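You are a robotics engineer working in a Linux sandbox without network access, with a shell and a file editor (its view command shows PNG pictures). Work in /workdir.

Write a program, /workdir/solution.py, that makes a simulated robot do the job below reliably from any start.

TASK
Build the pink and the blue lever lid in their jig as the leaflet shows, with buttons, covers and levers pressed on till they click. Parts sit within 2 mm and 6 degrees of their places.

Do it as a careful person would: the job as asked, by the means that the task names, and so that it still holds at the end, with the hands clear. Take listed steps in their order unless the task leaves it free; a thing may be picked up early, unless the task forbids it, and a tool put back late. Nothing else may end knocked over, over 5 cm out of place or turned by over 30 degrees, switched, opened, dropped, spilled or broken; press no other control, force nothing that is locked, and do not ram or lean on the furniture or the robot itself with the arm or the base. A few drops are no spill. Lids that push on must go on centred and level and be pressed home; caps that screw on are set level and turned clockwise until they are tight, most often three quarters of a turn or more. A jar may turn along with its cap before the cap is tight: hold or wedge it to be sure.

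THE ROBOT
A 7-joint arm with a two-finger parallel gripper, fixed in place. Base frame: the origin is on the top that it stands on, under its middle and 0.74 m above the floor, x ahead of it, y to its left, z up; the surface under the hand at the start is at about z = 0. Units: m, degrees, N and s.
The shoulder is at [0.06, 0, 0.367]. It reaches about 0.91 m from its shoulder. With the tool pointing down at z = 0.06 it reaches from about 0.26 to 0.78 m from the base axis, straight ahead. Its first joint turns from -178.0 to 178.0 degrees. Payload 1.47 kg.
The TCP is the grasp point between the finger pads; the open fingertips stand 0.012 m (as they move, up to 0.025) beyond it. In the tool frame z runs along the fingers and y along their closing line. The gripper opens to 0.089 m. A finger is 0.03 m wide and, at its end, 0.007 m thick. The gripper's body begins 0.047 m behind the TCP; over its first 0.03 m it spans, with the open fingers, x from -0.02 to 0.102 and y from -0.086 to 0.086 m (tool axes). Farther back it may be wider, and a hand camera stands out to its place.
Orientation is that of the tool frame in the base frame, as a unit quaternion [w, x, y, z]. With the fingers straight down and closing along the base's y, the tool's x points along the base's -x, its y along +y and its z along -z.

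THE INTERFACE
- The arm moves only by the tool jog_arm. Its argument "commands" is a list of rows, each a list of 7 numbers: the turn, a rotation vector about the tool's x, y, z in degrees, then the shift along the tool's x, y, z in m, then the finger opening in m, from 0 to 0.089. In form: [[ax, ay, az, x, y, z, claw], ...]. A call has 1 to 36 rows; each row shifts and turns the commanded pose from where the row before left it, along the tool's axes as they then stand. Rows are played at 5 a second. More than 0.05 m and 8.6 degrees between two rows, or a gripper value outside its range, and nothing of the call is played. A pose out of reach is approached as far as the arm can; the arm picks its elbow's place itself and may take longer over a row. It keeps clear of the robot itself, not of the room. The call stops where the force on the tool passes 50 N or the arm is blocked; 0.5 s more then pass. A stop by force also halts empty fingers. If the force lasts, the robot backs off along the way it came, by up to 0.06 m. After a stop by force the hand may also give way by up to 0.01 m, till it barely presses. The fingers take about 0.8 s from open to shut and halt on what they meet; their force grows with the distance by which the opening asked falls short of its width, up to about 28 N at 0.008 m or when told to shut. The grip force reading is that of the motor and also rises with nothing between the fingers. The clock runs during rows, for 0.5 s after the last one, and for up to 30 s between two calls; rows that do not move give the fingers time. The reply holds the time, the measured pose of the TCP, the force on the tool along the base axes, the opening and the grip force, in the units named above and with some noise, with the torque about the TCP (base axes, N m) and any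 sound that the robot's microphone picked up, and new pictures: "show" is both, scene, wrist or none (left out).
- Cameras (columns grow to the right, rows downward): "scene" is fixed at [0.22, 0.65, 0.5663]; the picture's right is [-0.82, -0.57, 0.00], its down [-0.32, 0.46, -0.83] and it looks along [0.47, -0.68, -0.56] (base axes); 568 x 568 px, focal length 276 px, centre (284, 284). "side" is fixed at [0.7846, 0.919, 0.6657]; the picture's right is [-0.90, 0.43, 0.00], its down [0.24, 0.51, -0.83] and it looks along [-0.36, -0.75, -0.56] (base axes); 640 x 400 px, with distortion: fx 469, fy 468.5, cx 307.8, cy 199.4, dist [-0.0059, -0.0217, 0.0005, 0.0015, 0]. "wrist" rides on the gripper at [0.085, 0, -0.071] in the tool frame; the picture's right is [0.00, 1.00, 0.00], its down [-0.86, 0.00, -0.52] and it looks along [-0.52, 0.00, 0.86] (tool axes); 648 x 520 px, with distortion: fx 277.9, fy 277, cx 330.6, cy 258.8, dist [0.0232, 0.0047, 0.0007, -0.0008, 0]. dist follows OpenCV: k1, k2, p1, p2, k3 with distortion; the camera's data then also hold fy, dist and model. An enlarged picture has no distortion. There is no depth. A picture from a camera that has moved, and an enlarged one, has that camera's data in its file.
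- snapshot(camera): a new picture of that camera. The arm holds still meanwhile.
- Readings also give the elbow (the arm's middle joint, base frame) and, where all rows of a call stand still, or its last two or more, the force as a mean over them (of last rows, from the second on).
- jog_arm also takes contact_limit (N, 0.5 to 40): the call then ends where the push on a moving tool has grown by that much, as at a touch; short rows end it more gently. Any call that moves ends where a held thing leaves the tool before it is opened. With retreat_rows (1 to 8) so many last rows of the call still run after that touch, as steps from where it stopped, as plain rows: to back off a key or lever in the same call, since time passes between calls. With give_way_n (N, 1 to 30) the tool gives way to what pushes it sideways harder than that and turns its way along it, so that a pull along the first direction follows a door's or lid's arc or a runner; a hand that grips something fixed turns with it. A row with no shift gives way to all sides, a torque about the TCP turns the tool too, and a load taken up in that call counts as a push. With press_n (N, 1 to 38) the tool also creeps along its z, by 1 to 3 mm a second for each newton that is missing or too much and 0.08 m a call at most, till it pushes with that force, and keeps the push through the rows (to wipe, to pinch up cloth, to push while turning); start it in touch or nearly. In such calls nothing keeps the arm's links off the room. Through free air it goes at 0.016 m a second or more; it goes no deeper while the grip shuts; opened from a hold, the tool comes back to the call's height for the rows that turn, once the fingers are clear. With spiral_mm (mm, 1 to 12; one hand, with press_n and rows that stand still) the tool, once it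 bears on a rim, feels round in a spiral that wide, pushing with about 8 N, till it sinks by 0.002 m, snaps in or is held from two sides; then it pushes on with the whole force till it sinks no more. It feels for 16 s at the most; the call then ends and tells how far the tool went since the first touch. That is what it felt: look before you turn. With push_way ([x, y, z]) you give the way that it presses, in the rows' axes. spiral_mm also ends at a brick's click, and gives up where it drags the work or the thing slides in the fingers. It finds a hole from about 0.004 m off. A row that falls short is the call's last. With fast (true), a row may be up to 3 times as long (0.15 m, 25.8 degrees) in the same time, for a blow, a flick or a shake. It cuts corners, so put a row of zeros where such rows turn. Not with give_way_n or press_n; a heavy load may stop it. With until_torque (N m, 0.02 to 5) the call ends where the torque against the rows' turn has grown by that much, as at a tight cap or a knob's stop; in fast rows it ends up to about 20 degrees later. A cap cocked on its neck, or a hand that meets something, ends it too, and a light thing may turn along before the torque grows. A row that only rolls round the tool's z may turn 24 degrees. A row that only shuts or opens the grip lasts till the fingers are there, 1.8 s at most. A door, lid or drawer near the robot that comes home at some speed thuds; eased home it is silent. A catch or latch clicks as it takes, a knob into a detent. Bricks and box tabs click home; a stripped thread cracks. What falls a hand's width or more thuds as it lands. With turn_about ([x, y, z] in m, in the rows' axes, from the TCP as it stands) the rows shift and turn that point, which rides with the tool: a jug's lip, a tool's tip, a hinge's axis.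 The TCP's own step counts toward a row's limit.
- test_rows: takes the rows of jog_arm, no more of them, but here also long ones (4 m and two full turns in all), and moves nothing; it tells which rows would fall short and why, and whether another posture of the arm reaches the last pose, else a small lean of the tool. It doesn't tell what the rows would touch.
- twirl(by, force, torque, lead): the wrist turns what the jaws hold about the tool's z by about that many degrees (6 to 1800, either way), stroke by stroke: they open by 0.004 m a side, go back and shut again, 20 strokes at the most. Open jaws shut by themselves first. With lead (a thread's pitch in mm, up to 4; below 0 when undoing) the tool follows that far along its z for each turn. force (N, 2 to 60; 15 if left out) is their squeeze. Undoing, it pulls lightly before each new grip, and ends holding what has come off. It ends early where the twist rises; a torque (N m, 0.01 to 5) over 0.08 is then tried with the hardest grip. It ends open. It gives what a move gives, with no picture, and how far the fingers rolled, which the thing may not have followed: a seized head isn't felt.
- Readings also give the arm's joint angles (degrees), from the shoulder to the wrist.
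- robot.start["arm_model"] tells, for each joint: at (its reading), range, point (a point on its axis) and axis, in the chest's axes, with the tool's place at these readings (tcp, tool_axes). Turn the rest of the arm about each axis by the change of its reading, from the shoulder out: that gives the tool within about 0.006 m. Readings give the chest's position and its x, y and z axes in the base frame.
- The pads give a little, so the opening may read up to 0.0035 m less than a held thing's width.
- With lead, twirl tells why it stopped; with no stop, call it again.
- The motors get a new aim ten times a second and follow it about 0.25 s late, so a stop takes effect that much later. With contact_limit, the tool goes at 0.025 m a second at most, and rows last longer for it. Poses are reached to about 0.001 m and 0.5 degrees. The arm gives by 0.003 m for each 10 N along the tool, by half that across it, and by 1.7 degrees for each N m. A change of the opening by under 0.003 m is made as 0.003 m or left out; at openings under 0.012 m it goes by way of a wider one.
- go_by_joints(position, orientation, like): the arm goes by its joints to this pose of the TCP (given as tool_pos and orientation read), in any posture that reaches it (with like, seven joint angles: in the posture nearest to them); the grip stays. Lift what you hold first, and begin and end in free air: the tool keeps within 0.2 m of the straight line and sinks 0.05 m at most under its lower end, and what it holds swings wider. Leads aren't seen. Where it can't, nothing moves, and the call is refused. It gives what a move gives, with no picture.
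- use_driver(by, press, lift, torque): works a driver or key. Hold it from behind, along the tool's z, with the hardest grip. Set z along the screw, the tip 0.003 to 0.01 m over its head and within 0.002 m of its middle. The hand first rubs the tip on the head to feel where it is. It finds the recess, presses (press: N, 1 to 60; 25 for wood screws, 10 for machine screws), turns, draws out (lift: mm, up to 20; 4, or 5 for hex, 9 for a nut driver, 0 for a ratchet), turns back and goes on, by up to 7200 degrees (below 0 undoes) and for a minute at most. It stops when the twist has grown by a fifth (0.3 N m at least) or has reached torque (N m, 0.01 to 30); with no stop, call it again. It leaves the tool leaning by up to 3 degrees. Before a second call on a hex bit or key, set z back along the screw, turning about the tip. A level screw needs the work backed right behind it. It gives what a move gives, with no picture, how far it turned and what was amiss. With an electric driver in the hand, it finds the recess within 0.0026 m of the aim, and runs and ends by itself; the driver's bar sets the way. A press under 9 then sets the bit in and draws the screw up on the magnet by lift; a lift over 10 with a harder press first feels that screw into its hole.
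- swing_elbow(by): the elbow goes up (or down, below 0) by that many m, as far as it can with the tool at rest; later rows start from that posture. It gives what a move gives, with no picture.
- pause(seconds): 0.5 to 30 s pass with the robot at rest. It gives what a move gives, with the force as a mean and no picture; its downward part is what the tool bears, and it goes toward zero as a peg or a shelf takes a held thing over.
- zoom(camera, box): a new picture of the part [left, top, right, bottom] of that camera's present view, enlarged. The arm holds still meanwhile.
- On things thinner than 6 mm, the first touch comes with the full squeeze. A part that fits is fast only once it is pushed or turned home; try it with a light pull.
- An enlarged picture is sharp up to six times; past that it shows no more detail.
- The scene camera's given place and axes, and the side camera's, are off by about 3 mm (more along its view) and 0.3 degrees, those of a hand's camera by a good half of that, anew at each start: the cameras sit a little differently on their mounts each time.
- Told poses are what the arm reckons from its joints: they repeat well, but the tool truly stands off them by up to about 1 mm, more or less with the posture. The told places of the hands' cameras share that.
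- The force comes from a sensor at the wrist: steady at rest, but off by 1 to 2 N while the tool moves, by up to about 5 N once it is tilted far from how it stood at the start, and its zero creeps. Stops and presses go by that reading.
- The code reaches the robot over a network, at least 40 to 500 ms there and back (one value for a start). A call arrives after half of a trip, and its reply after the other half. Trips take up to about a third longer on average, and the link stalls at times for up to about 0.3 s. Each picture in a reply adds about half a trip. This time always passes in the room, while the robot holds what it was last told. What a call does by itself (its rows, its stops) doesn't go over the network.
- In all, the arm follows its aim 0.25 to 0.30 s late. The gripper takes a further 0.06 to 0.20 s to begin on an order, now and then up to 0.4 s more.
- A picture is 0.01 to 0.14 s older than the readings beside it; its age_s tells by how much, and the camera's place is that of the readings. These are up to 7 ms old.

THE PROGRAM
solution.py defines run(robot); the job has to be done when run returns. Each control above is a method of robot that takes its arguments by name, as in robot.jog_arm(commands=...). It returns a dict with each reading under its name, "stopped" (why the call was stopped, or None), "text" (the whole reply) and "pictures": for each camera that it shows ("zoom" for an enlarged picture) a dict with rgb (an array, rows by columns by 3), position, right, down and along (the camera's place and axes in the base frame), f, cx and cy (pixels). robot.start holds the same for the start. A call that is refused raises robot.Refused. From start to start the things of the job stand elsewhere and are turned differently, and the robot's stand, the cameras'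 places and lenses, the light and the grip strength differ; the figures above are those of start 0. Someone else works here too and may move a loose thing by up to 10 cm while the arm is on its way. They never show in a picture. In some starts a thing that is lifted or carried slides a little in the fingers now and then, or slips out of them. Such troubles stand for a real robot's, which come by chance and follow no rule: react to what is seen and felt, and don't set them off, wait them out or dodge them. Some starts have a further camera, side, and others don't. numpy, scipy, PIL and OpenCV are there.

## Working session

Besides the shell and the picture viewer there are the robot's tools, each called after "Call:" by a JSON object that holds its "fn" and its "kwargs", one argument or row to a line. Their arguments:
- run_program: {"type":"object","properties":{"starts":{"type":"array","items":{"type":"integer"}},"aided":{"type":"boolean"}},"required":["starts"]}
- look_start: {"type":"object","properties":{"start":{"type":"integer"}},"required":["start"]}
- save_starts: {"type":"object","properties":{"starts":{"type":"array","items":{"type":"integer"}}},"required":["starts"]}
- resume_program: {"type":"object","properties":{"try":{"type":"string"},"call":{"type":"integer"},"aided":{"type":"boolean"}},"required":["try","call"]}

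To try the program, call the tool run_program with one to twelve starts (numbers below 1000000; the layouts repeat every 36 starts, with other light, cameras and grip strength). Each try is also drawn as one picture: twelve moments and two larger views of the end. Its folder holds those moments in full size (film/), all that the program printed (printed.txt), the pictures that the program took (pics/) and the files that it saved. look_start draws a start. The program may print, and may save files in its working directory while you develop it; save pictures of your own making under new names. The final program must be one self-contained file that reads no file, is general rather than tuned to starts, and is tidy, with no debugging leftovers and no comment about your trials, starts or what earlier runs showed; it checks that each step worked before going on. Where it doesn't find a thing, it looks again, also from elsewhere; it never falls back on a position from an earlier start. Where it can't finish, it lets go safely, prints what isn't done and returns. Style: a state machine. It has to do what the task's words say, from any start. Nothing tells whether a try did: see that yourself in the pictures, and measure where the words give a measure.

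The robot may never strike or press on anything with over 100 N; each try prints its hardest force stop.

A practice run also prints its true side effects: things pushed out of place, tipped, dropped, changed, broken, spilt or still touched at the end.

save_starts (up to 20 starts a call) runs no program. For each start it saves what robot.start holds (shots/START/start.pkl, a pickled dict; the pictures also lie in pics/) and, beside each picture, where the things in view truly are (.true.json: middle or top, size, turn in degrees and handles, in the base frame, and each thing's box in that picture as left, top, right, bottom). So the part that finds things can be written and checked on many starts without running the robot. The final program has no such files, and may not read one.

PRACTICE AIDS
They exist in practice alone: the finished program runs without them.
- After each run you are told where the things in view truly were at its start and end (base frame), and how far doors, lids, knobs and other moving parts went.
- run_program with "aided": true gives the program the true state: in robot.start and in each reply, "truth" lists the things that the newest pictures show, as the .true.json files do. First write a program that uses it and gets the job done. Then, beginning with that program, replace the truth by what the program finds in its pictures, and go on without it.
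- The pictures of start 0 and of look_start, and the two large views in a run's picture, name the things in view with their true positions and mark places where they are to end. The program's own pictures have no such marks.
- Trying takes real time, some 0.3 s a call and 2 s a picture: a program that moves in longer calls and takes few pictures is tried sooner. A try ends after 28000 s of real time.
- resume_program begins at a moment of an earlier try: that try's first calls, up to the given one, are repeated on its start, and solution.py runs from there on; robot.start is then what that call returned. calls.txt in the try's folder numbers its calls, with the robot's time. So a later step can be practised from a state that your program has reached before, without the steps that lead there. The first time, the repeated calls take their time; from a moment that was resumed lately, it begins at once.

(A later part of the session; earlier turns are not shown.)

View /tmp/a.png

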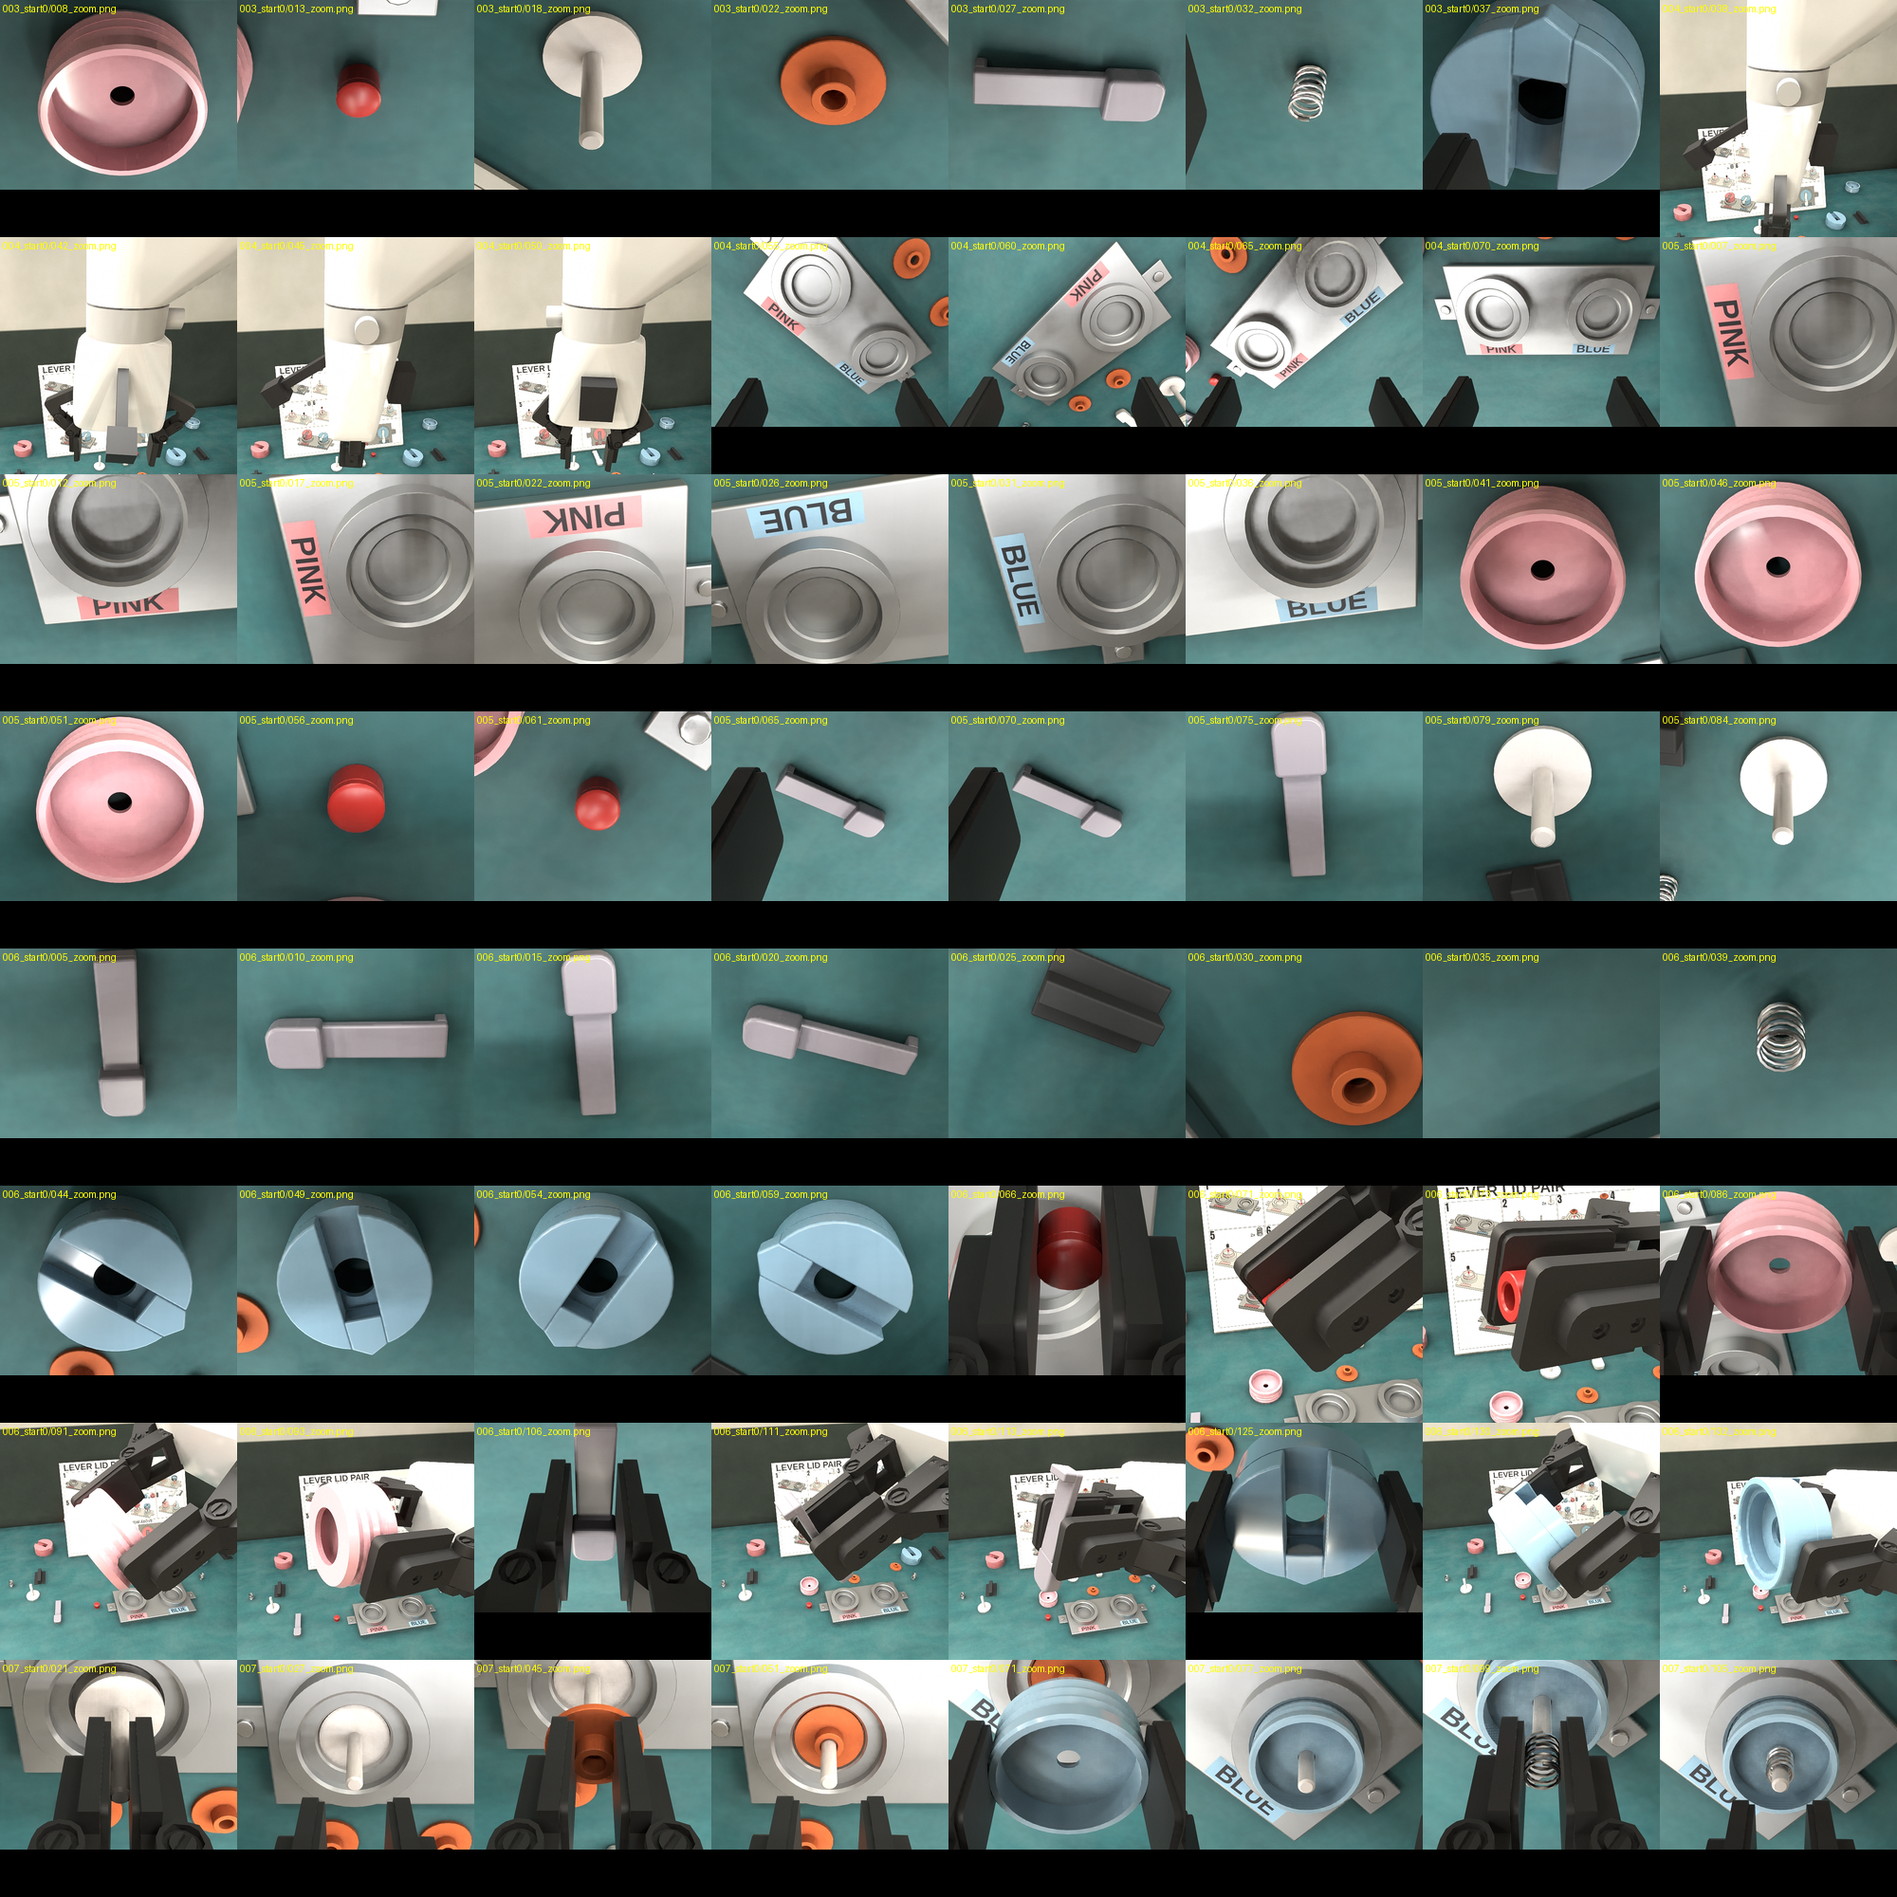

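```bash
cd /workdir; ls; ls dev dev/src runs; wc -l dev/src/*; cat dev/src/a_geometry.py dev/src/b_things.py
```

```text
dev
pics
runs
shots
solution.py
start0
dev:
build.py
dbg.py
dv.py
jigs.pkl
leaflets.pkl
lib0.py
lib1.py
meas.py
mont.py
plan.py
src
survey_main.py
t1.py
t2.py
t3.py
t4.py
t5.py
t6.py
t7.py
t8.py
truth.py
tune.py

dev/src:
a_geometry.py
b_things.py
c_vision.py
d_arm.py
e_finding.py
f_moving.py

runs:
002_start0
003_start0
004_start0
005_start0
006_start0
007_start0
008_start0
009_start0
010_start2
011_start0
012_start0
013_start0
014_start0
015_start1
015_start10
016_start0
016_start10
016_start13
016_start2
016_start3
016_start4
  208 dev/src/a_geometry.py
  111 dev/src/b_things.py
  211 dev/src/c_vision.py
  181 dev/src/d_arm.py
  144 dev/src/e_finding.py
  122 dev/src/f_moving.py
  977 total
"""Builds the pink and the blue lever lid in their jig.

Lengths are in millimetres and angles in degrees; poses are 4 x 4 matrices.
The program finds leaflet, jig and parts by fitting their shapes to pictures,
and works through the leaflet's steps with the state machine in class Job.
"""
from collections import Counter, namedtuple
from dataclasses import dataclass, field
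from functools import cached_property, lru_cache
from itertools import product

import cv2
import numpy as np
from scipy.spatial.transform import Rotation

# ---------------------------------------------------------------- geometry

X, Y, Z = np.eye(3)
SAME = np.eye(4)
inverse = np.linalg.inv
norm = np.linalg.norm


def frame(at=(0, 0, 0), turn=(0, 0, 0)):
    """The pose at a place, turned by a rotation vector."""
    pose = np.eye(4)
    pose[:3, :3] = cv2.Rodrigues(np.radians(np.array(turn, float)))[0]
    pose[:3, 3] = at
    return pose


def turned(axis, angle):
    return frame(turn=axis * angle)


def moved(pose, points):
    """The points, given in the axes of the pose, in the axes that the pose is given in."""
    return np.asarray(points) @ pose[:3, :3].T + pose[:3, 3]


def place_of(pose):
    return pose[..., :3, 3]


def turn_of(pose):
    return Rotation.from_matrix(pose[..., :3, :3]).as_rotvec(degrees=True)


def heading_of(vector):
    return np.degrees(np.arctan2(vector[..., 1], vector[..., 0]))


def tilt_of(pose):
    return np.degrees(np.arccos(np.clip(pose[2, 2], -1, 1)))


def wrapped(angle):
    return (angle + 180) % 360 - 180


def unit(vectors):
    return vectors / np.maximum(norm(vectors, axis=-1, keepdims=True), 1e-9)


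def swing(start, end):
    """The shortest turn that takes one direction to another, as a rotation vector."""
    axis = np.cross(start, end)
    return unit(axis) * np.degrees(np.arctan2(norm(axis), np.dot(start, end)))


def compass(angles):
    """Level unit vectors with these headings."""
    angles = np.radians(angles)
    return np.stack([np.cos(angles), np.sin(angles), np.zeros_like(angles)], -1)


def spaced(start, end, step):
    """Evenly spaced points between two ends, without the ends."""
    start, end = np.array(start, float), np.array(end, float)
    count = max(1, round(norm(end - start) / step))
    return start + np.outer((np.arange(count) + 0.5) / count, end - start)


def strokes(pairs, step):
    """Rows of (point, tangent) along straight lines."""
    rows = [np.empty((0, 6))]
    for start, end in pairs:
        points = spaced(start, end, step)
        rows.append(np.c_[points, np.tile(unit(np.subtract(end, start)), (len(points), 1))])
    return np.vstack(rows)


# ------------------------------------------------------------------ shapes

class Round:
    """A cylinder, or with another radius at its top a cone, about an upright axis."""

    def __init__(self, radius, bottom, top, top_radius=None, x=0, cut=False):
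        self.radii = (radius, top_radius or radius)
        self.heights = (bottom, top)
        self.axis = X * x
        self.cut = cut
        rim = compass(np.arange(0, 360, 15))
        self.corners = np.vstack([self.axis + rim * r + Z * z for r, z in zip(self.radii, self.heights)])

    def distance(self, points):
        z = points[..., 2]
        wall = np.hypot(points[..., 0] - self.axis[0], points[..., 1]) - np.interp(z, self.heights, self.radii)
        return np.maximum(wall, np.maximum(self.heights[0] - z, z - self.heights[1]))

    def edges(self, step):
        rows = []
        for radius, z in zip(self.radii, self.heights):
            angles = np.linspace(0, 360, max(16, round(2 * np.pi * radius / step)), endpoint=False)
            rows.append(np.c_[self.axis + compass(angles) * radius + Z * z, compass(angles + 90)])
        return np.vstack(rows)

    def limbs(self, eye, step):
        """The two lines along which the wall turns away from the eye."""
        toward = eye - self.axis
        if self.cut or self.radii[0] != self.radii[1] or norm(toward[:2]) <= self.radii[0]:
            return strokes([], step)
        aside = np.degrees(np.arccos(self.radii[0] / norm(toward[:2])))
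        feet = self.axis + compass(heading_of(toward) + np.array([aside, -aside])) * self.radii[0]
        return strokes([(foot + Z * self.heights[0], foot + Z * self.heights[1]) for foot in feet], step)


class Prism:
    """A convex anticlockwise outline between two heights, all of it set in a pose."""

    def __init__(self, outline, bottom, top, pose=SAME, cut=False):
        flat = np.c_[outline, np.zeros(len(outline))]
        self.corners = moved(pose, np.vstack([flat + Z * bottom, flat + Z * top]))
        outward = np.vstack([unit(np.cross(np.roll(flat, -1, 0) - flat, Z)), -Z, Z])
        self.normals = outward @ pose[:3, :3].T
        self.offsets = (self.corners @ self.normals.T).max(0)
        self.cut = cut

    def distance(self, points):
        return (points @ self.normals.T - self.offsets).max(-1)

    def edges(self, step):
        low, high = np.split(self.corners, 2)
        return strokes([*zip(low, np.roll(low, 1, 0)), *zip(high, np.roll(high, 1, 0)), *zip(low, high)], step)

    def limbs(self, eye, step):
        return strokes([], step)


def box(x, y, z, cut=False):
    x, y = sorted(x), sorted(y)
    return Prism([(x[0], y[0]), (x[1], y[0]), (x[1], y[1]), (x[0], y[1])], *z, cut=cut)


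class Shape:
    """Pieces that are added or cut away in their order, and marks: further lines to be seen."""

    def __init__(self, pieces, step=1.5, marks=None):
        self.pieces, self.step = pieces, step
        self.marks = strokes([], step) if marks is None else marks
        self.solids = [piece.corners for piece in pieces if not piece.cut]
        self.corners = np.vstack(self.solids)
        self.middle = (self.corners.min(0) + self.corners.max(0)) / 2
        self.radius = norm(self.corners - self.middle, axis=1).max()

    def distance(self, points):
        """About how far the points are outside the shape; below zero inside."""
        result = np.full(points.shape[:-1], np.inf)
        for piece in self.pieces:
            distance = piece.distance(points)
            result = np.maximum(result, -distance) if piece.cut else np.minimum(result, distance)
        return result

    def filled(self, lines):
        """The share of a small ring round each line's point that lies in the material."""
        first = unit(np.cross(lines[:, 3:], [0.31, 0.53, 0.79]))
        second = np.cross(lines[:, 3:], first)
        ring = 0.2 * compass(np.arange(0, 360, 12))
        points = lines[:, None, :3] + ring[:, :1] * first[:, None] + ring[:, 1:2] * second[:, None]
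        return (self.distance(points) < 0).mean(1)

    @cached_property
    def edges(self):
        lines = np.vstack([piece.edges(self.step) for piece in self.pieces])
        lines = lines[np.unique(lines[:, :3].round(2) + 0.0, axis=0, return_index=True)[1]]
        share = self.filled(lines)
        creased = (abs(share - 0.5) > 0.08) & (abs(share - 0.5) < 0.45)
        return np.vstack([lines[creased], self.marks])

    def lines(self, eye):
        limbs = np.vstack([piece.limbs(eye, self.step) for piece in self.pieces])
        return np.vstack([self.edges, limbs[abs(self.filled(limbs) - 0.5) < 0.1]])

    def hides(self, points, eye):
        """Which of the points the shape hides from the eye (all in the shape's axes)."""
        rays = unit(eye - points)
        nearest = ((self.middle - points) * rays).sum(1)
        travelled = np.maximum(nearest - self.radius, 0.6)
        hidden = np.zeros(len(points), bool)
        active = np.flatnonzero(norm(points + rays * nearest[:, None] - self.middle, axis=1) < self.radius)
        while len(active):
            distance = self.distance(points[active] + rays[active] * travelled[active, None])
            hidden[active] = distance < -0.12
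            travelled[active] += np.maximum(distance, 0.5)
            active = active[~hidden[active] & (travelled[active] < nearest[active] + self.radius)]
        return hidden


def label_marks(x):
    corners = [(x - 25, 39, 12.2), (x + 25, 39, 12.2), (x + 25, 53, 12.2), (x - 25, 53, 12.2)]
    return strokes(zip(corners, np.roll(corners, 1, 0)), 3)


def nest_pieces(x):
    return [Round(36, 11, 26, x=x), Round(26.2, 20, 27, x=x, cut=True), Round(26.2, 24.5, 26, 27.7, x=x, cut=True),
            Round(18.2, 12, 21, x=x, cut=True), Round(18.2, 19, 20, 19.2, x=x, cut=True)]


JIG = Shape([box((-99, 99), (-44, 54), (0, 12)), box((-123, 123), (-12, 12), (0, 4)), *nest_pieces(55), *nest_pieces(-55)], 3,
            np.vstack([label_marks(55), label_marks(-55)]))

VALVE = Shape([Round(17.5, 0, 3.3), Round(3.5, 3.3, 45), Round(3.5, 45, 46, 2.5)])
SEAL = Shape([Round(17, 0, 3), Round(7, 3, 11), Round(3.9, 0, 11, cut=True)])
STOPPER = Shape([Round(21.5, 0, 4, 25.5), Round(25.5, 4, 23), Round(25.5, 23, 24, 24.5), Round(22.4, 13.3, 24, cut=True),
                 Round(3.9, 0, 13.3, cut=True), Round(12.5, 0, 9, cut=True)], 2)
BUTTON = Shape([Round(7, 0, 10), Round(7, 10, 11, 2), Round(3.8, 0, 8, cut=True)], 1)
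COVER = Shape([Round(30, 0, 26.8), Prism([(14.4, -7.6), (29, -7.6), (33.9, 0), (29, 7.6), (14.4, 7.6)], 18, 26.8),
               Round(30, 0, 18), box((-29, 14.4), (-7.6, 7.6), (18, 26.8), cut=True),
               box((-31, -28), (-7.6, 7.6), (18, 28), cut=True), Round(9, 15, 18, cut=True),
               Round(26, 0, 15, cut=True)], 2)
LEVER = Shape([box((-12.5, 33), (-7, 7), (0.4, 3.6)), box((29.2, 33), (-7, 7), (-5, 0.4)),
               Prism([(-12.5, -8.9), (-12.5, 8.9), (-28.4, 8.9), (-31.5, 7.6), (-32.8, 4.5), (-32.8, -4.5),
                      (-31.5, -7.6), (-28.4, -8.9)], 0.7, 8.5)])
SPRING = Shape([Round(6.15, 0, 16.5), Round(5, 0, 16.5, cut=True)], 0.8)
REST = Shape([box((-24.7, 24.7), (-15.5, 15.5), (0, 4)), box((-24.7, 24.7), (-4.7, 4.7), (4, 17.5))], 2)
LEAFLET = Shape([Prism([(-56, 264), (92, 0), (95, 0), (-54, 266)], -210, 210, frame(turn=np.full(3, 120 / np.sqrt(3)))),
                 box((-210, 210), (-97, 93), (0, 2))], 10)
WALLS = Shape([box((-900, 900), (-300, -105), (0, 1200)), box((-900, -650), (-105, 1200), (0, 1200)),
               box((650, 900), (-105, 1200), (0, 1200))])
BENCH = box((-620, 620), (-85, 660), (-10, 10))
POLE = Shape([Round(32, 100, 1000)], 10)
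STAND = Shape([box((-145, 145), (-130, 205), (75, 100)), Round(80, 0, 75), Round(63, 100, 290, x=60),
               Round(100, 290, 440, x=60)], 10)


@dataclass(eq=False)
class Kind:
    """A kind of thing: its colours, and the turns from upright in which it can lie on the bench."""
    name: str
    shape: Shape
    colours: tuple
    lies: tuple = ((0, 0, 0),)
    is_round: bool = True


KINDS = {kind.name: kind for kind in (
    Kind("valve", VALVE, ("pale",), ((0, 0, 0), (0, 108, 0))),
    Kind("seal", SEAL, ("orange",), ((0, 0, 0), (0, 180, 0))),
    Kind("stopper", STOPPER, ("pink", "blue"), ((0, 0, 0), (0, 90, 0), (0, 180, 0))),
    Kind("spring", SPRING, ("steel",), ((0, 0, 0), (0, 90, 0))),
    Kind("button", BUTTON, ("red",), ((0, 0, 0), (0, 90, 0), (0, 180, 0))),
    Kind("cover", COVER, ("pink", "blue"), ((0, 0, 0), (90, 0, 0), (0, 180, 0)), False),
    Kind("lever", LEVER, ("pale",), ((0, -5, 0), (90, 0, 0), (-90, 0, 0), (180, 0, 0)), False),
    Kind("rest", REST, ("black",), is_round=False))}
JIG_KIND = Kind("jig", JIG, ("steel",), is_round=False)


@dataclass(eq=False)
class Thing:
    """Something in the room, and the distance to keep from it."""
    name: str
    shape: Shape
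    pose: np.ndarray
    margin: float = 1.5
    colour: str = ""
    merit: float = 0

    @property
    def middle(self):
        return moved(self.pose, self.shape.middle)

    @property
    def corners(self):
        return moved(self.pose, self.shape.corners)


def fingertip(gap):
    """How far the fingertips stand beyond the TCP at this opening."""
    return 12 + 55 * (np.sqrt(1 - (0.6448 - (89 - gap) / 110) ** 2) - 0.7644)


def hand_boxes(gap):
    """The hand as ranges of x, y and z in the tool's axes: first the two blades, then the rest."""
    half, tip = gap / 2, fingertip(gap)
    fingers = [((-x, x), sorted((side * (half + inner), side * (half + outer))), (tip - back, tip - front))
               for x, inner, outer, front, back in ((15, 0, 7, 0, 42), (9, 7, 12.5, 14, 42), (15, 3, 17, 42, 56),
                                                    (16, 3, 27, 56, 70))
               for side in (1, -1)]
    reach = 50 + 0.41 * gap
    return fingers + [((-21, 21), (-reach, reach), (-80, -47)), ((-38, 38), (-55, 55), (-150, -80)),
                      ((62, 104), (-22, 22), (-102, -52)), ((38, 80), (-15, 15), (-150, -95)),
                      ((-78, -38), (-28, 28), (-155, -85))]


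@lru_cache(None)
def hand_shape(gap):
    return Shape([box(*ranges) for ranges in hand_boxes(gap)[:9]], 5)


@lru_cache(None)
def hand_balls(gap):
    """Rows of (x, y, z, radius) that cover the hand's surface."""
    rows = []
    for number, ranges in enumerate(hand_boxes(gap)):
        step, radius = (5, 0) if number < 4 else (9, 1.5) if number < 8 else (18, 4)
        grid = np.array(list(product(*(np.linspace(a, b, int(np.ceil((b - a) / step)) + 1) for a, b in ranges))))
        skin = grid[box(*ranges).distance(grid) > -0.01]
        rows.append(np.c_[skin, np.full(len(skin), radius)])
    return np.vstack(rows)
```

```bash
cd /workdir; cat dev/src/c_vision.py dev/src/e_finding.py
```

```text
# ---------------------------------------------------------------- pictures

CUBE = np.array(list(product((-1, 1), repeat=3)))


def painted(outlines, size):
    mask = np.zeros(tuple(size[::-1]), np.uint8)
    for outline in outlines:
        cv2.fillConvexPoly(mask, np.int32(outline.clip(-2e4, 2e4) * 8), 1, shift=3)
    return mask


def disc(radius):
    return cv2.getStructuringElement(cv2.MORPH_ELLIPSE, (2 * round(radius) + 1,) * 2)


class View:
    """A picture, freed of distortion, with its camera's pose and the screens that hide parts of it."""

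    def __init__(self, picture, pose=None, screens=()):
        self.rgb = np.ascontiguousarray(picture["rgb"], np.uint8)
        self.size = np.array(self.rgb.shape[1::-1])
        self.focal = picture["f"]
        self.centre = np.array([picture["cx"], picture["cy"]]) - 0.5
        if "dist" in picture:
            ideal = np.array([[self.focal, 0, self.centre[0]], [0, self.focal, self.centre[1]], [0, 0, 1]])
            lens = ideal * np.diag([0, picture["fy"] / self.focal - 1, 0]) + ideal
            self.rgb = cv2.undistort(self.rgb, lens, np.array(picture["dist"]), None, ideal)
        if pose is None:
            axes = np.column_stack([picture["right"], picture["down"], picture["along"]])
            pose = frame(np.array(picture["position"]) * 1000, Rotation.from_matrix(axes).as_rotvec(degrees=True))
        self.pose = pose
        self.screens = list(screens)

    @property
    def eye(self):
        return place_of(self.pose)

    def project(self, points):
        local = (np.asarray(points) - self.eye) @ self.pose[:3, :3]
        return self.centre + self.focal * local[..., :2] / np.maximum(local[..., 2:], 1)

    def on_level(self, pixels, height):
        """Where the rays through the pixels meet a level plane."""
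        flat = (np.asarray(pixels) - self.centre) / self.focal
        rays = np.concatenate([flat, np.ones_like(flat[..., :1])], -1) @ self.pose[:3, :3].T
        return self.eye + rays * (height - self.eye[2]) / np.minimum(rays[..., 2:], -0.05)

    def scale(self, points):
        """Pixels to the millimetre at the points."""
        return self.focal / np.maximum((np.asarray(points) - self.eye) @ self.pose[:3, 2], 1)

    def frames(self, points):
        pixels = self.project(points)
        return ((pixels > 3) & (pixels < self.size - 4)).all(-1)

    def shows(self, points, screens=()):
        """Which points lie in the picture and behind none of the screens."""
        shown = self.frames(points)
        for screen in [*self.screens, *screens]:
            back = inverse(screen.pose)
            shown[shown] = ~screen.shape.hides(moved(back, points[shown]), moved(back, self.eye))
        return shown

    @cached_property
    def slopes(self):
        """The colours' slopes along the rows and along the columns, in units of the picture's grain."""
        smooth = cv2.GaussianBlur(self.rgb.astype(np.float32), (0, 0), 1.0)
        across, down = (cv2.Sobel(smooth, -1, *order, scale=1 / 8) for order in ((1, 0), (0, 1)))
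        grain = 1.0 + 1.5 * np.median(norm(across[::4, ::4], axis=-1))
        return across / grain, down / grain

    @cached_property
    def tones(self):
        """Each pixel's redness, brightness and blueness, as logarithms."""
        red, green, blue = np.log(cv2.GaussianBlur(self.rgb.astype(np.float32), (0, 0), 1) + 10).transpose(2, 0, 1)
        return np.dstack([red - green, green, blue - green])

    @cached_property
    def contrasts(self):
        """How each pixel's tones differ from those of the green bench top round it."""
        red, _, blue = self.tones.transpose(2, 0, 1)
        top = cv2.erode(np.uint8((red < -0.22) & (red + blue < -0.18)), np.ones((7, 7)))
        sums = cv2.resize(np.dstack([self.tones, np.ones_like(red)]) * top[..., None], None, fx=0.125, fy=0.125,
                          interpolation=cv2.INTER_AREA)
        sums = cv2.GaussianBlur(sums, (0, 0), 2.5) + 0.01 * cv2.GaussianBlur(sums, (0, 0), 12) + 1e-5 * sums.mean((0, 1))
        return self.tones - cv2.resize(sums[..., :3] / (sums[..., 3:] + 1e-12), tuple(self.size))

    @cached_property
    def covered(self):
        """How surely each pixel shows something else than the bench top, from 0 to 1."""
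        red, bright, blue = self.contrasts.transpose(2, 0, 1)
        return np.clip((red + 0.8 * blue.clip(0) + 0.3 * (bright - 0.15).clip(0)) / 0.16 - 0.5, 0, 1)

    @cached_property
    def colours(self):
        """For each colour's name the pixels that may have it. Glare turns any colour white."""
        red, _, blue = self.tones.transpose(2, 0, 1)
        bright = self.contrasts[..., 1]
        plain = (red > -0.13) & (red < 0.18) & (abs(blue) < 0.18)
        glare = 0.7 * (plain & (bright > 0.5))
        return {"pale": plain * np.clip(1 + 2 * bright, 0, 1), "black": plain * np.clip(-8 * bright, 0, 1),
                "steel": 1.0 * (red < 0.18), "orange": 1.0 * ((red > 0.2) & (blue < -0.15)),
                "red": np.maximum((red > 0.35) & (blue > -0.22), 0.5 * (red > 0.12)),
                "pink": np.maximum((red > 0.1) & (red < 0.75) & (blue > -0.15), glare),
                "blue": np.maximum((red < -0.03) & (blue - red > 0.12), glare)}

    def outlines(self, shape, pose, grow=0):
        """Convex polygons that make up the silhouette of the shape, grown by so much."""
        steps = grow * CUBE if grow else np.zeros((1, 3))
        return [cv2.convexHull(np.float32(self.project(moved(pose, solid[:, None] + steps)).reshape(-1, 2)))[:, 0]
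                for solid in shape.solids]

    def silhouette(self, things, grow=None):
        """The pixels that the things cover, each grown by so much, or else by its margin."""
        return painted([outline for thing in things for outline in
                        self.outlines(thing.shape, thing.pose, thing.margin if grow is None else grow)], self.size) > 0

    def edges_near(self, pixels, normals, reach):
        """Offsets and weights of the four clearest edges that cross each pixel's normal within reach."""
        steps = np.arange(-np.ceil(reach) - 1, np.ceil(reach) + 1.1, 0.7)
        spots = (pixels[:, None] + normals[:, None] * steps[:, None]).astype(np.float32)
        across, down = (cv2.remap(slope, spots, None, cv2.INTER_LINEAR) for slope in self.slopes)
        nx, ny = normals.astype(np.float32).T[:, :, None, None]
        strength = norm(across * nx + down * ny, axis=-1)
        aligned = np.maximum(strength - 1.2 * norm(down * nx - across * ny, axis=-1), 0)[:, 1:-1]
        before, here, after = strength[:, :-2], strength[:, 1:-1], strength[:, 2:]
        weights = ((here > before) & (here >= after)) * aligned ** 2 / (aligned ** 2 + 1 + 2 * aligned)
        offsets = steps[1:-1] + 0.35 * (before - after) / np.minimum(before - 2 * here + after, -1e-6)
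        best = np.argsort(-weights, axis=1)[:, :4]
        return np.take_along_axis(offsets, best, 1).clip(-999, 999), np.take_along_axis(weights, best, 1)


Fit = namedtuple("Fit", "pose support seen")


def sight_lines(view, shape, pose, screens):
    """The shape's visible edge points and, for each, the normal in the picture."""
    lines = shape.lines(moved(inverse(pose), view.eye))
    points, tangents = moved(pose, lines[:, :3]), lines[:, 3:] @ pose[:3, :3].T
    along = view.project(points + 0.1 * tangents) - view.project(points)
    keep = view.shows(points, [Thing("", shape, pose), *screens]) & (norm(along, axis=1) > 0.03 * view.scale(points))
    return points[keep], unit(along[keep]) @ [[0, 1], [-1, 0]]


def fit(shape, pose, views, spread, screens=(), axes=SAME, pivot=None, mount_spread=(0,) * 6):
    """Moves a shape till its edges lie on those in the views.

    The spread says how far off the pose may be: three shifts along the axes, and three turns about
    them through the pivot. With a mount_spread the views' common camera mount is corrected as well.
    The support is the share of the visible edges that were found.
    """
    spreads = np.array([*spread, *mount_spread], float)
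    free = spreads > 0
    pivot = shape.middle if pivot is None else pivot
    basis = axes[:3, :3]
    total = np.zeros(free.sum())
    random = np.random.default_rng(0)
    support = seen = 0
    for scatter, starts in ((1, 60), (0.4, 20), (0.1, 1), (0.03, 1)):
        origin = moved(pose, pivot)
        gathered = []
        for view in views:
            points, normals = sight_lines(view, shape, pose, screens)
            if len(points) < 5:
                continue
            pixels, scale = view.project(points), view.scale(points)
            slant = -((pixels - view.centre) * normals).sum(1) / view.focal
            pull = np.c_[normals, slant] @ view.pose[:3, :3].T
            effect = np.c_[pull @ basis, np.radians(np.cross(points - origin, pull)) @ basis,
                           -pull @ view.pose[:3, :3], -np.radians(np.cross(points - view.eye, pull)) @ view.pose[:3, :3]]
            effect = effect[:, free] * spreads[free]
            blur = max(0.2, 0.8 / np.median(scale))
            reach = 2.2 * scatter * np.percentile(norm(effect, axis=1), 90) + 4 * blur
            offsets, weights = view.edges_near(pixels, normals, reach * np.median(scale))
            gathered.append((effect, offsets / scale[:, None], weights, np.full(len(points), blur)))
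        if not gathered:
            return Fit(pose, 0, 0)
        effect, offsets, weights, blur = (np.concatenate(column) for column in zip(*gathered))
        tries = scatter * random.normal(size=(starts, len(total))) * (np.arange(starts) > 0)[:, None]
        step, support = settle(effect, offsets, weights, blur, tries, total, scatter)
        seen = len(effect) * shape.step
        total += step
        change = np.zeros(12)
        change[free] = step * spreads[free]
        pose = frame(origin + basis @ change[:3], basis @ change[3:6]) @ frame(-origin) @ pose
        for view in views:
            view.pose = view.pose @ frame(change[6:9], change[9:])
    return Fit(pose, support, seen)


def settle(effect, offsets, weights, blur, tries, total, scatter):
    """Lets each try slide onto the nearest edges; gives the best one and its support."""
    count = effect.shape[1]
    worth = min(0.25, 60 / len(effect))
    products = (effect[:, :, None] * effect[:, None]).reshape(len(effect), -1)
    wide = 0.4 * scatter * np.percentile(norm(effect, axis=1), 75)
    for share in (1, 0.7, 0.5, 0.3, 0.15, 0, 0, 0):
        width = blur + share * wide
        misses = offsets - (tries @ effect.T)[..., None]
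        pulls = weights * np.exp(-0.5 * (misses / width[:, None]) ** 2)
        held = pulls.sum(-1)
        trust = worth * np.minimum(held, 1) / width ** 2
        miss = (pulls * misses).sum(-1) / (held + 1e-9)
        stiffness = (trust @ products).reshape(-1, count, count) + np.eye(count)
        tries = tries + np.linalg.solve(stiffness, ((trust * miss) @ effect - total - tries)[..., None])[..., 0]
    found = pulls.max(-1)
    best = np.argmax(worth * found.sum(1) - 0.25 * ((total + tries) ** 2).sum(1))
    return tries[best], found[best].mean()


# ----------------------------------------------------------------- finding

def find_leaflet(views):
    """Tries every place and heading for a sheet that is brighter than what lies round it."""
    up = unit(np.array([0, -149, 266]))
    corners = [Y * 95 + X * x + up * s for x, s in ((-210, 0), (210, 0), (210, 305), (-210, 305))]
    border = strokes(zip(corners, np.roll(corners, -1, 0)), 50)
    outward = 16 * np.cross(border[:, 3:], np.cross(X, up))
    grid = np.array(list(product(range(-300, 900, 20), range(-800, 800, 20), [0])))
    places = grid[abs(norm(grid - PIVOT, axis=1) - 580) < 280]
    headings = np.arange(0, 360, 5)
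    scores = np.zeros((len(headings), len(places)))
    for view in views:
        bright = cv2.blur(cv2.morphologyEx(view.rgb.min(-1), cv2.MORPH_CLOSE, np.ones((3, 3))), (3, 3)) / np.float32(80)
        for row, heading in zip(scores, headings):
            facing = (view.eye - places) @ compass(heading + 90) > 0
            probes = places[facing, None] + moved(turned(Z, heading), border[:, :3] + [outward, -outward])[:, None]
            if facing.any():
                outer, inner = (cv2.remap(bright, view.project(side).astype(np.float32), None, cv2.INTER_LINEAR,
                                          borderValue=np.nan) for side in probes)
                row[facing] += np.nan_to_num(np.clip(inner - outer, -1, 1)).mean(1)
    row, column = np.unravel_index(scores.argmax(), scores.shape)
    away = (PIVOT - places[column]) @ compass(headings[row] + 90) < 0
    pose = frame(places[column], Z * (headings[row] + 180 * away))
    return fit(LEAFLET, pose, views, (12, 12, 0, 0, 0, 3))


def lying(shape, turn, heading, place):
    """The pose in which the shape, turned so, lies on the bench with its middle over the place."""
    pose = turned(Z, heading) @ frame(turn=turn)
    return frame([*(place - moved(pose, shape.middle))[:2], -moved(pose, shape.corners)[:, 2].min()]) @ pose


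class Patch:
    """The part of a view round one spot that is not bench top, at about a pixel to the millimetre."""

    def __init__(self, view, spot, clear, size):
        self.view = view
        rows, columns = np.nonzero(spot)
        self.place = view.on_level(np.array([columns.mean(), rows.mean()]), 8)
        self.zoom = min(1, 1.3 / view.scale(self.place), 200 / size / view.scale(self.place))
        self.unit = self.zoom * view.scale(self.place)
        rim = size * view.scale(self.place)
        self.corner = np.array([columns.min(), rows.min()]) - rim
        self.size = np.int32((np.array([np.ptp(columns), np.ptp(rows)]) + 2 * rim) * self.zoom)
        self.clear, self.spot = self.cut(clear), self.cut(spot)
        self.covered = self.cut(view.covered) * self.clear

    def cut(self, picture):
        shift = np.c_[np.eye(2), -self.corner] * self.zoom
        return cv2.warpAffine(cv2.blur(np.float32(picture), (round(1 / self.zoom),) * 2), shift, tuple(self.size))

    def evidence(self, colour):
        """Above zero where a pixel speaks for a thing of this colour, below where it speaks against one."""
        return self.covered * (1.2 * self.cut(self.view.colours[colour]) + 0.8) - self.clear

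    def match(self, shape, pose, evidence, slide=True):
        """The pose slid to where its silhouette gathers most evidence, that evidence in mm², and its share."""
        outlines = [(outline - self.corner) * self.zoom for outline in self.view.outlines(shape, pose)]
        low, high = np.floor(np.vstack(outlines).min(0)), np.ceil(np.vstack(outlines).max(0))
        if (high - low >= self.size - 1).any():
            return pose, 0, 0
        mask = np.float32(painted([outline - low for outline in outlines], np.int32(high - low + 1)))
        sums = cv2.matchTemplate(evidence, mask, cv2.TM_CCORR)
        if slide:
            sums *= cv2.matchTemplate(self.spot, mask, cv2.TM_CCORR) > 0.3 * min(mask.sum(), self.spot.sum())
            at = np.array(cv2.minMaxLoc(sums)[3])
            middle = moved(pose, shape.middle)
            pose = frame(self.view.on_level(self.view.project(middle) + (at - low) / self.zoom, middle[2]) - middle) @ pose
        else:
            at = np.int32(low.clip(0, np.array(sums.shape[::-1]) - 1))
        return pose, sums[at[1], at[0]] / self.unit ** 2, sums[at[1], at[0]] / mask.sum()

    def guesses(self, kind):
        """The best matches of a kind, as (area, colour, pose), for each way in which it can lie."""
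        colour = max(kind.colours, key=lambda name: (self.evidence(name) * self.spot).sum())
        evidence = self.evidence(colour)
        if (evidence.clip(0) * self.spot).sum() < 0.12 * (kind.shape.radius * self.unit) ** 2:
            return
        for turn in kind.lies:
            level = max(np.abs(turn)) in (0, 180)
            count = 1 if kind.is_round and level else 12 if kind.shape.radius < 12 else 36 if kind.name != "jig" else 72
            matches = [self.match(kind.shape, lying(kind.shape, turn, heading, self.place), evidence)
                       for heading in np.arange(count) * 360 / count]
            yield colour, evidence, sorted(matches, key=lambda match: -match[1])


def support_of(shape, pose, view, screens, blur):
    """The share of the shape's visible edges that have an edge of the picture within the blur."""
    points, normals = sight_lines(view, shape, pose, screens)
    if len(points) < 5:
        return 0
    scale = view.scale(points)
    offsets, weights = view.edges_near(view.project(points), normals, 3 * blur * np.median(scale))
    return (weights * np.exp(-0.5 * (offsets / scale[:, None] / blur) ** 2)).max(1).mean()


def explain(patch, kinds, screens):
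    """The thing that accounts best for the patch, or None."""
    view, things = patch.view, []
    guesses = [(kind, *guess) for kind in kinds for guess in patch.guesses(kind)]
    most = max([matches[0][1] for *_, matches in guesses if matches[0][2] > 0.3], default=0)
    for kind, colour, evidence, matches in guesses:
        poses = [pose for pose, area, share in matches if area > max(0.75 * most, 0.8 * matches[0][1], 1) and share > 0.3]
        poses.sort(key=lambda pose: -support_of(kind.shape, pose, view, screens, 1.2))
        for pose in poses[:1 if kind.is_round else 3]:
            turn = 0 if len(matches) == 1 else 8 if kind.shape.radius < 100 else 3
            loose = kind.name == "lever"
            found = fit(kind.shape, pose, [view], (1.5, 1.5, 5 * loose, 2 * loose, 6 * loose, turn), screens,
                        axes=turned(Z, heading_of(pose[:3, 0])))
            _, area, share = patch.match(kind.shape, found.pose, evidence, slide=False)
            if share > 0.35 and found.support > 0.15:
                merit = area / most + found.support + 0.12 * (tilt_of(found.pose) < 40)
                things.append(Thing(kind.name, kind.shape, found.pose, colour=colour, merit=merit))
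                things[-1].info = (round(area), round(share, 2), round(found.support, 2))  #dbg
    return max(things, key=lambda thing: thing.merit, default=None)


def sightings(view, kinds, screens, bench):
    """The things of these kinds that lie on the bench outside of the screens, and the places of doubtful spots."""
    pixels = np.stack(np.meshgrid(*map(np.arange, view.size)), -1)
    on_bench = BENCH.distance(moved(inverse(bench), view.on_level(pixels, 0))) < 0
    scale = view.scale(view.on_level(view.size / 2, 0))
    clear = on_bench & ~view.silhouette([*view.screens, *screens])
    left = cv2.morphologyEx(np.uint8((view.covered > 0.5) & clear), cv2.MORPH_CLOSE, disc(scale))
    radii = [kind.shape.radius for kind in kinds]
    things, doubts = [], []
    while True:
        left = cv2.morphologyEx(left, cv2.MORPH_OPEN, disc(1.3 * scale))
        count, labels, stats, _ = cv2.connectedComponentsWithStats(left)
        if count < 2 or stats[1:, 4].max() < (0.8 * min(radii) * scale) ** 2:
            return things, doubts
        spot = labels == 1 + stats[1:, 4].argmax()
        patch = Patch(view, spot, clear, 1.5 * max(radii))
        thing = explain(patch, kinds, [*screens, *things])
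        taken = view.silhouette([thing], 1.5) if thing else spot
        if not (taken & spot).any():
            thing, taken = None, spot
        if thing and view.frames(thing.corners).mean() > 0.9:
            things.append(thing)
        else:
            doubts.append(thing.middle if thing else patch.place)
        clear &= ~taken
        left[taken] = 0
```

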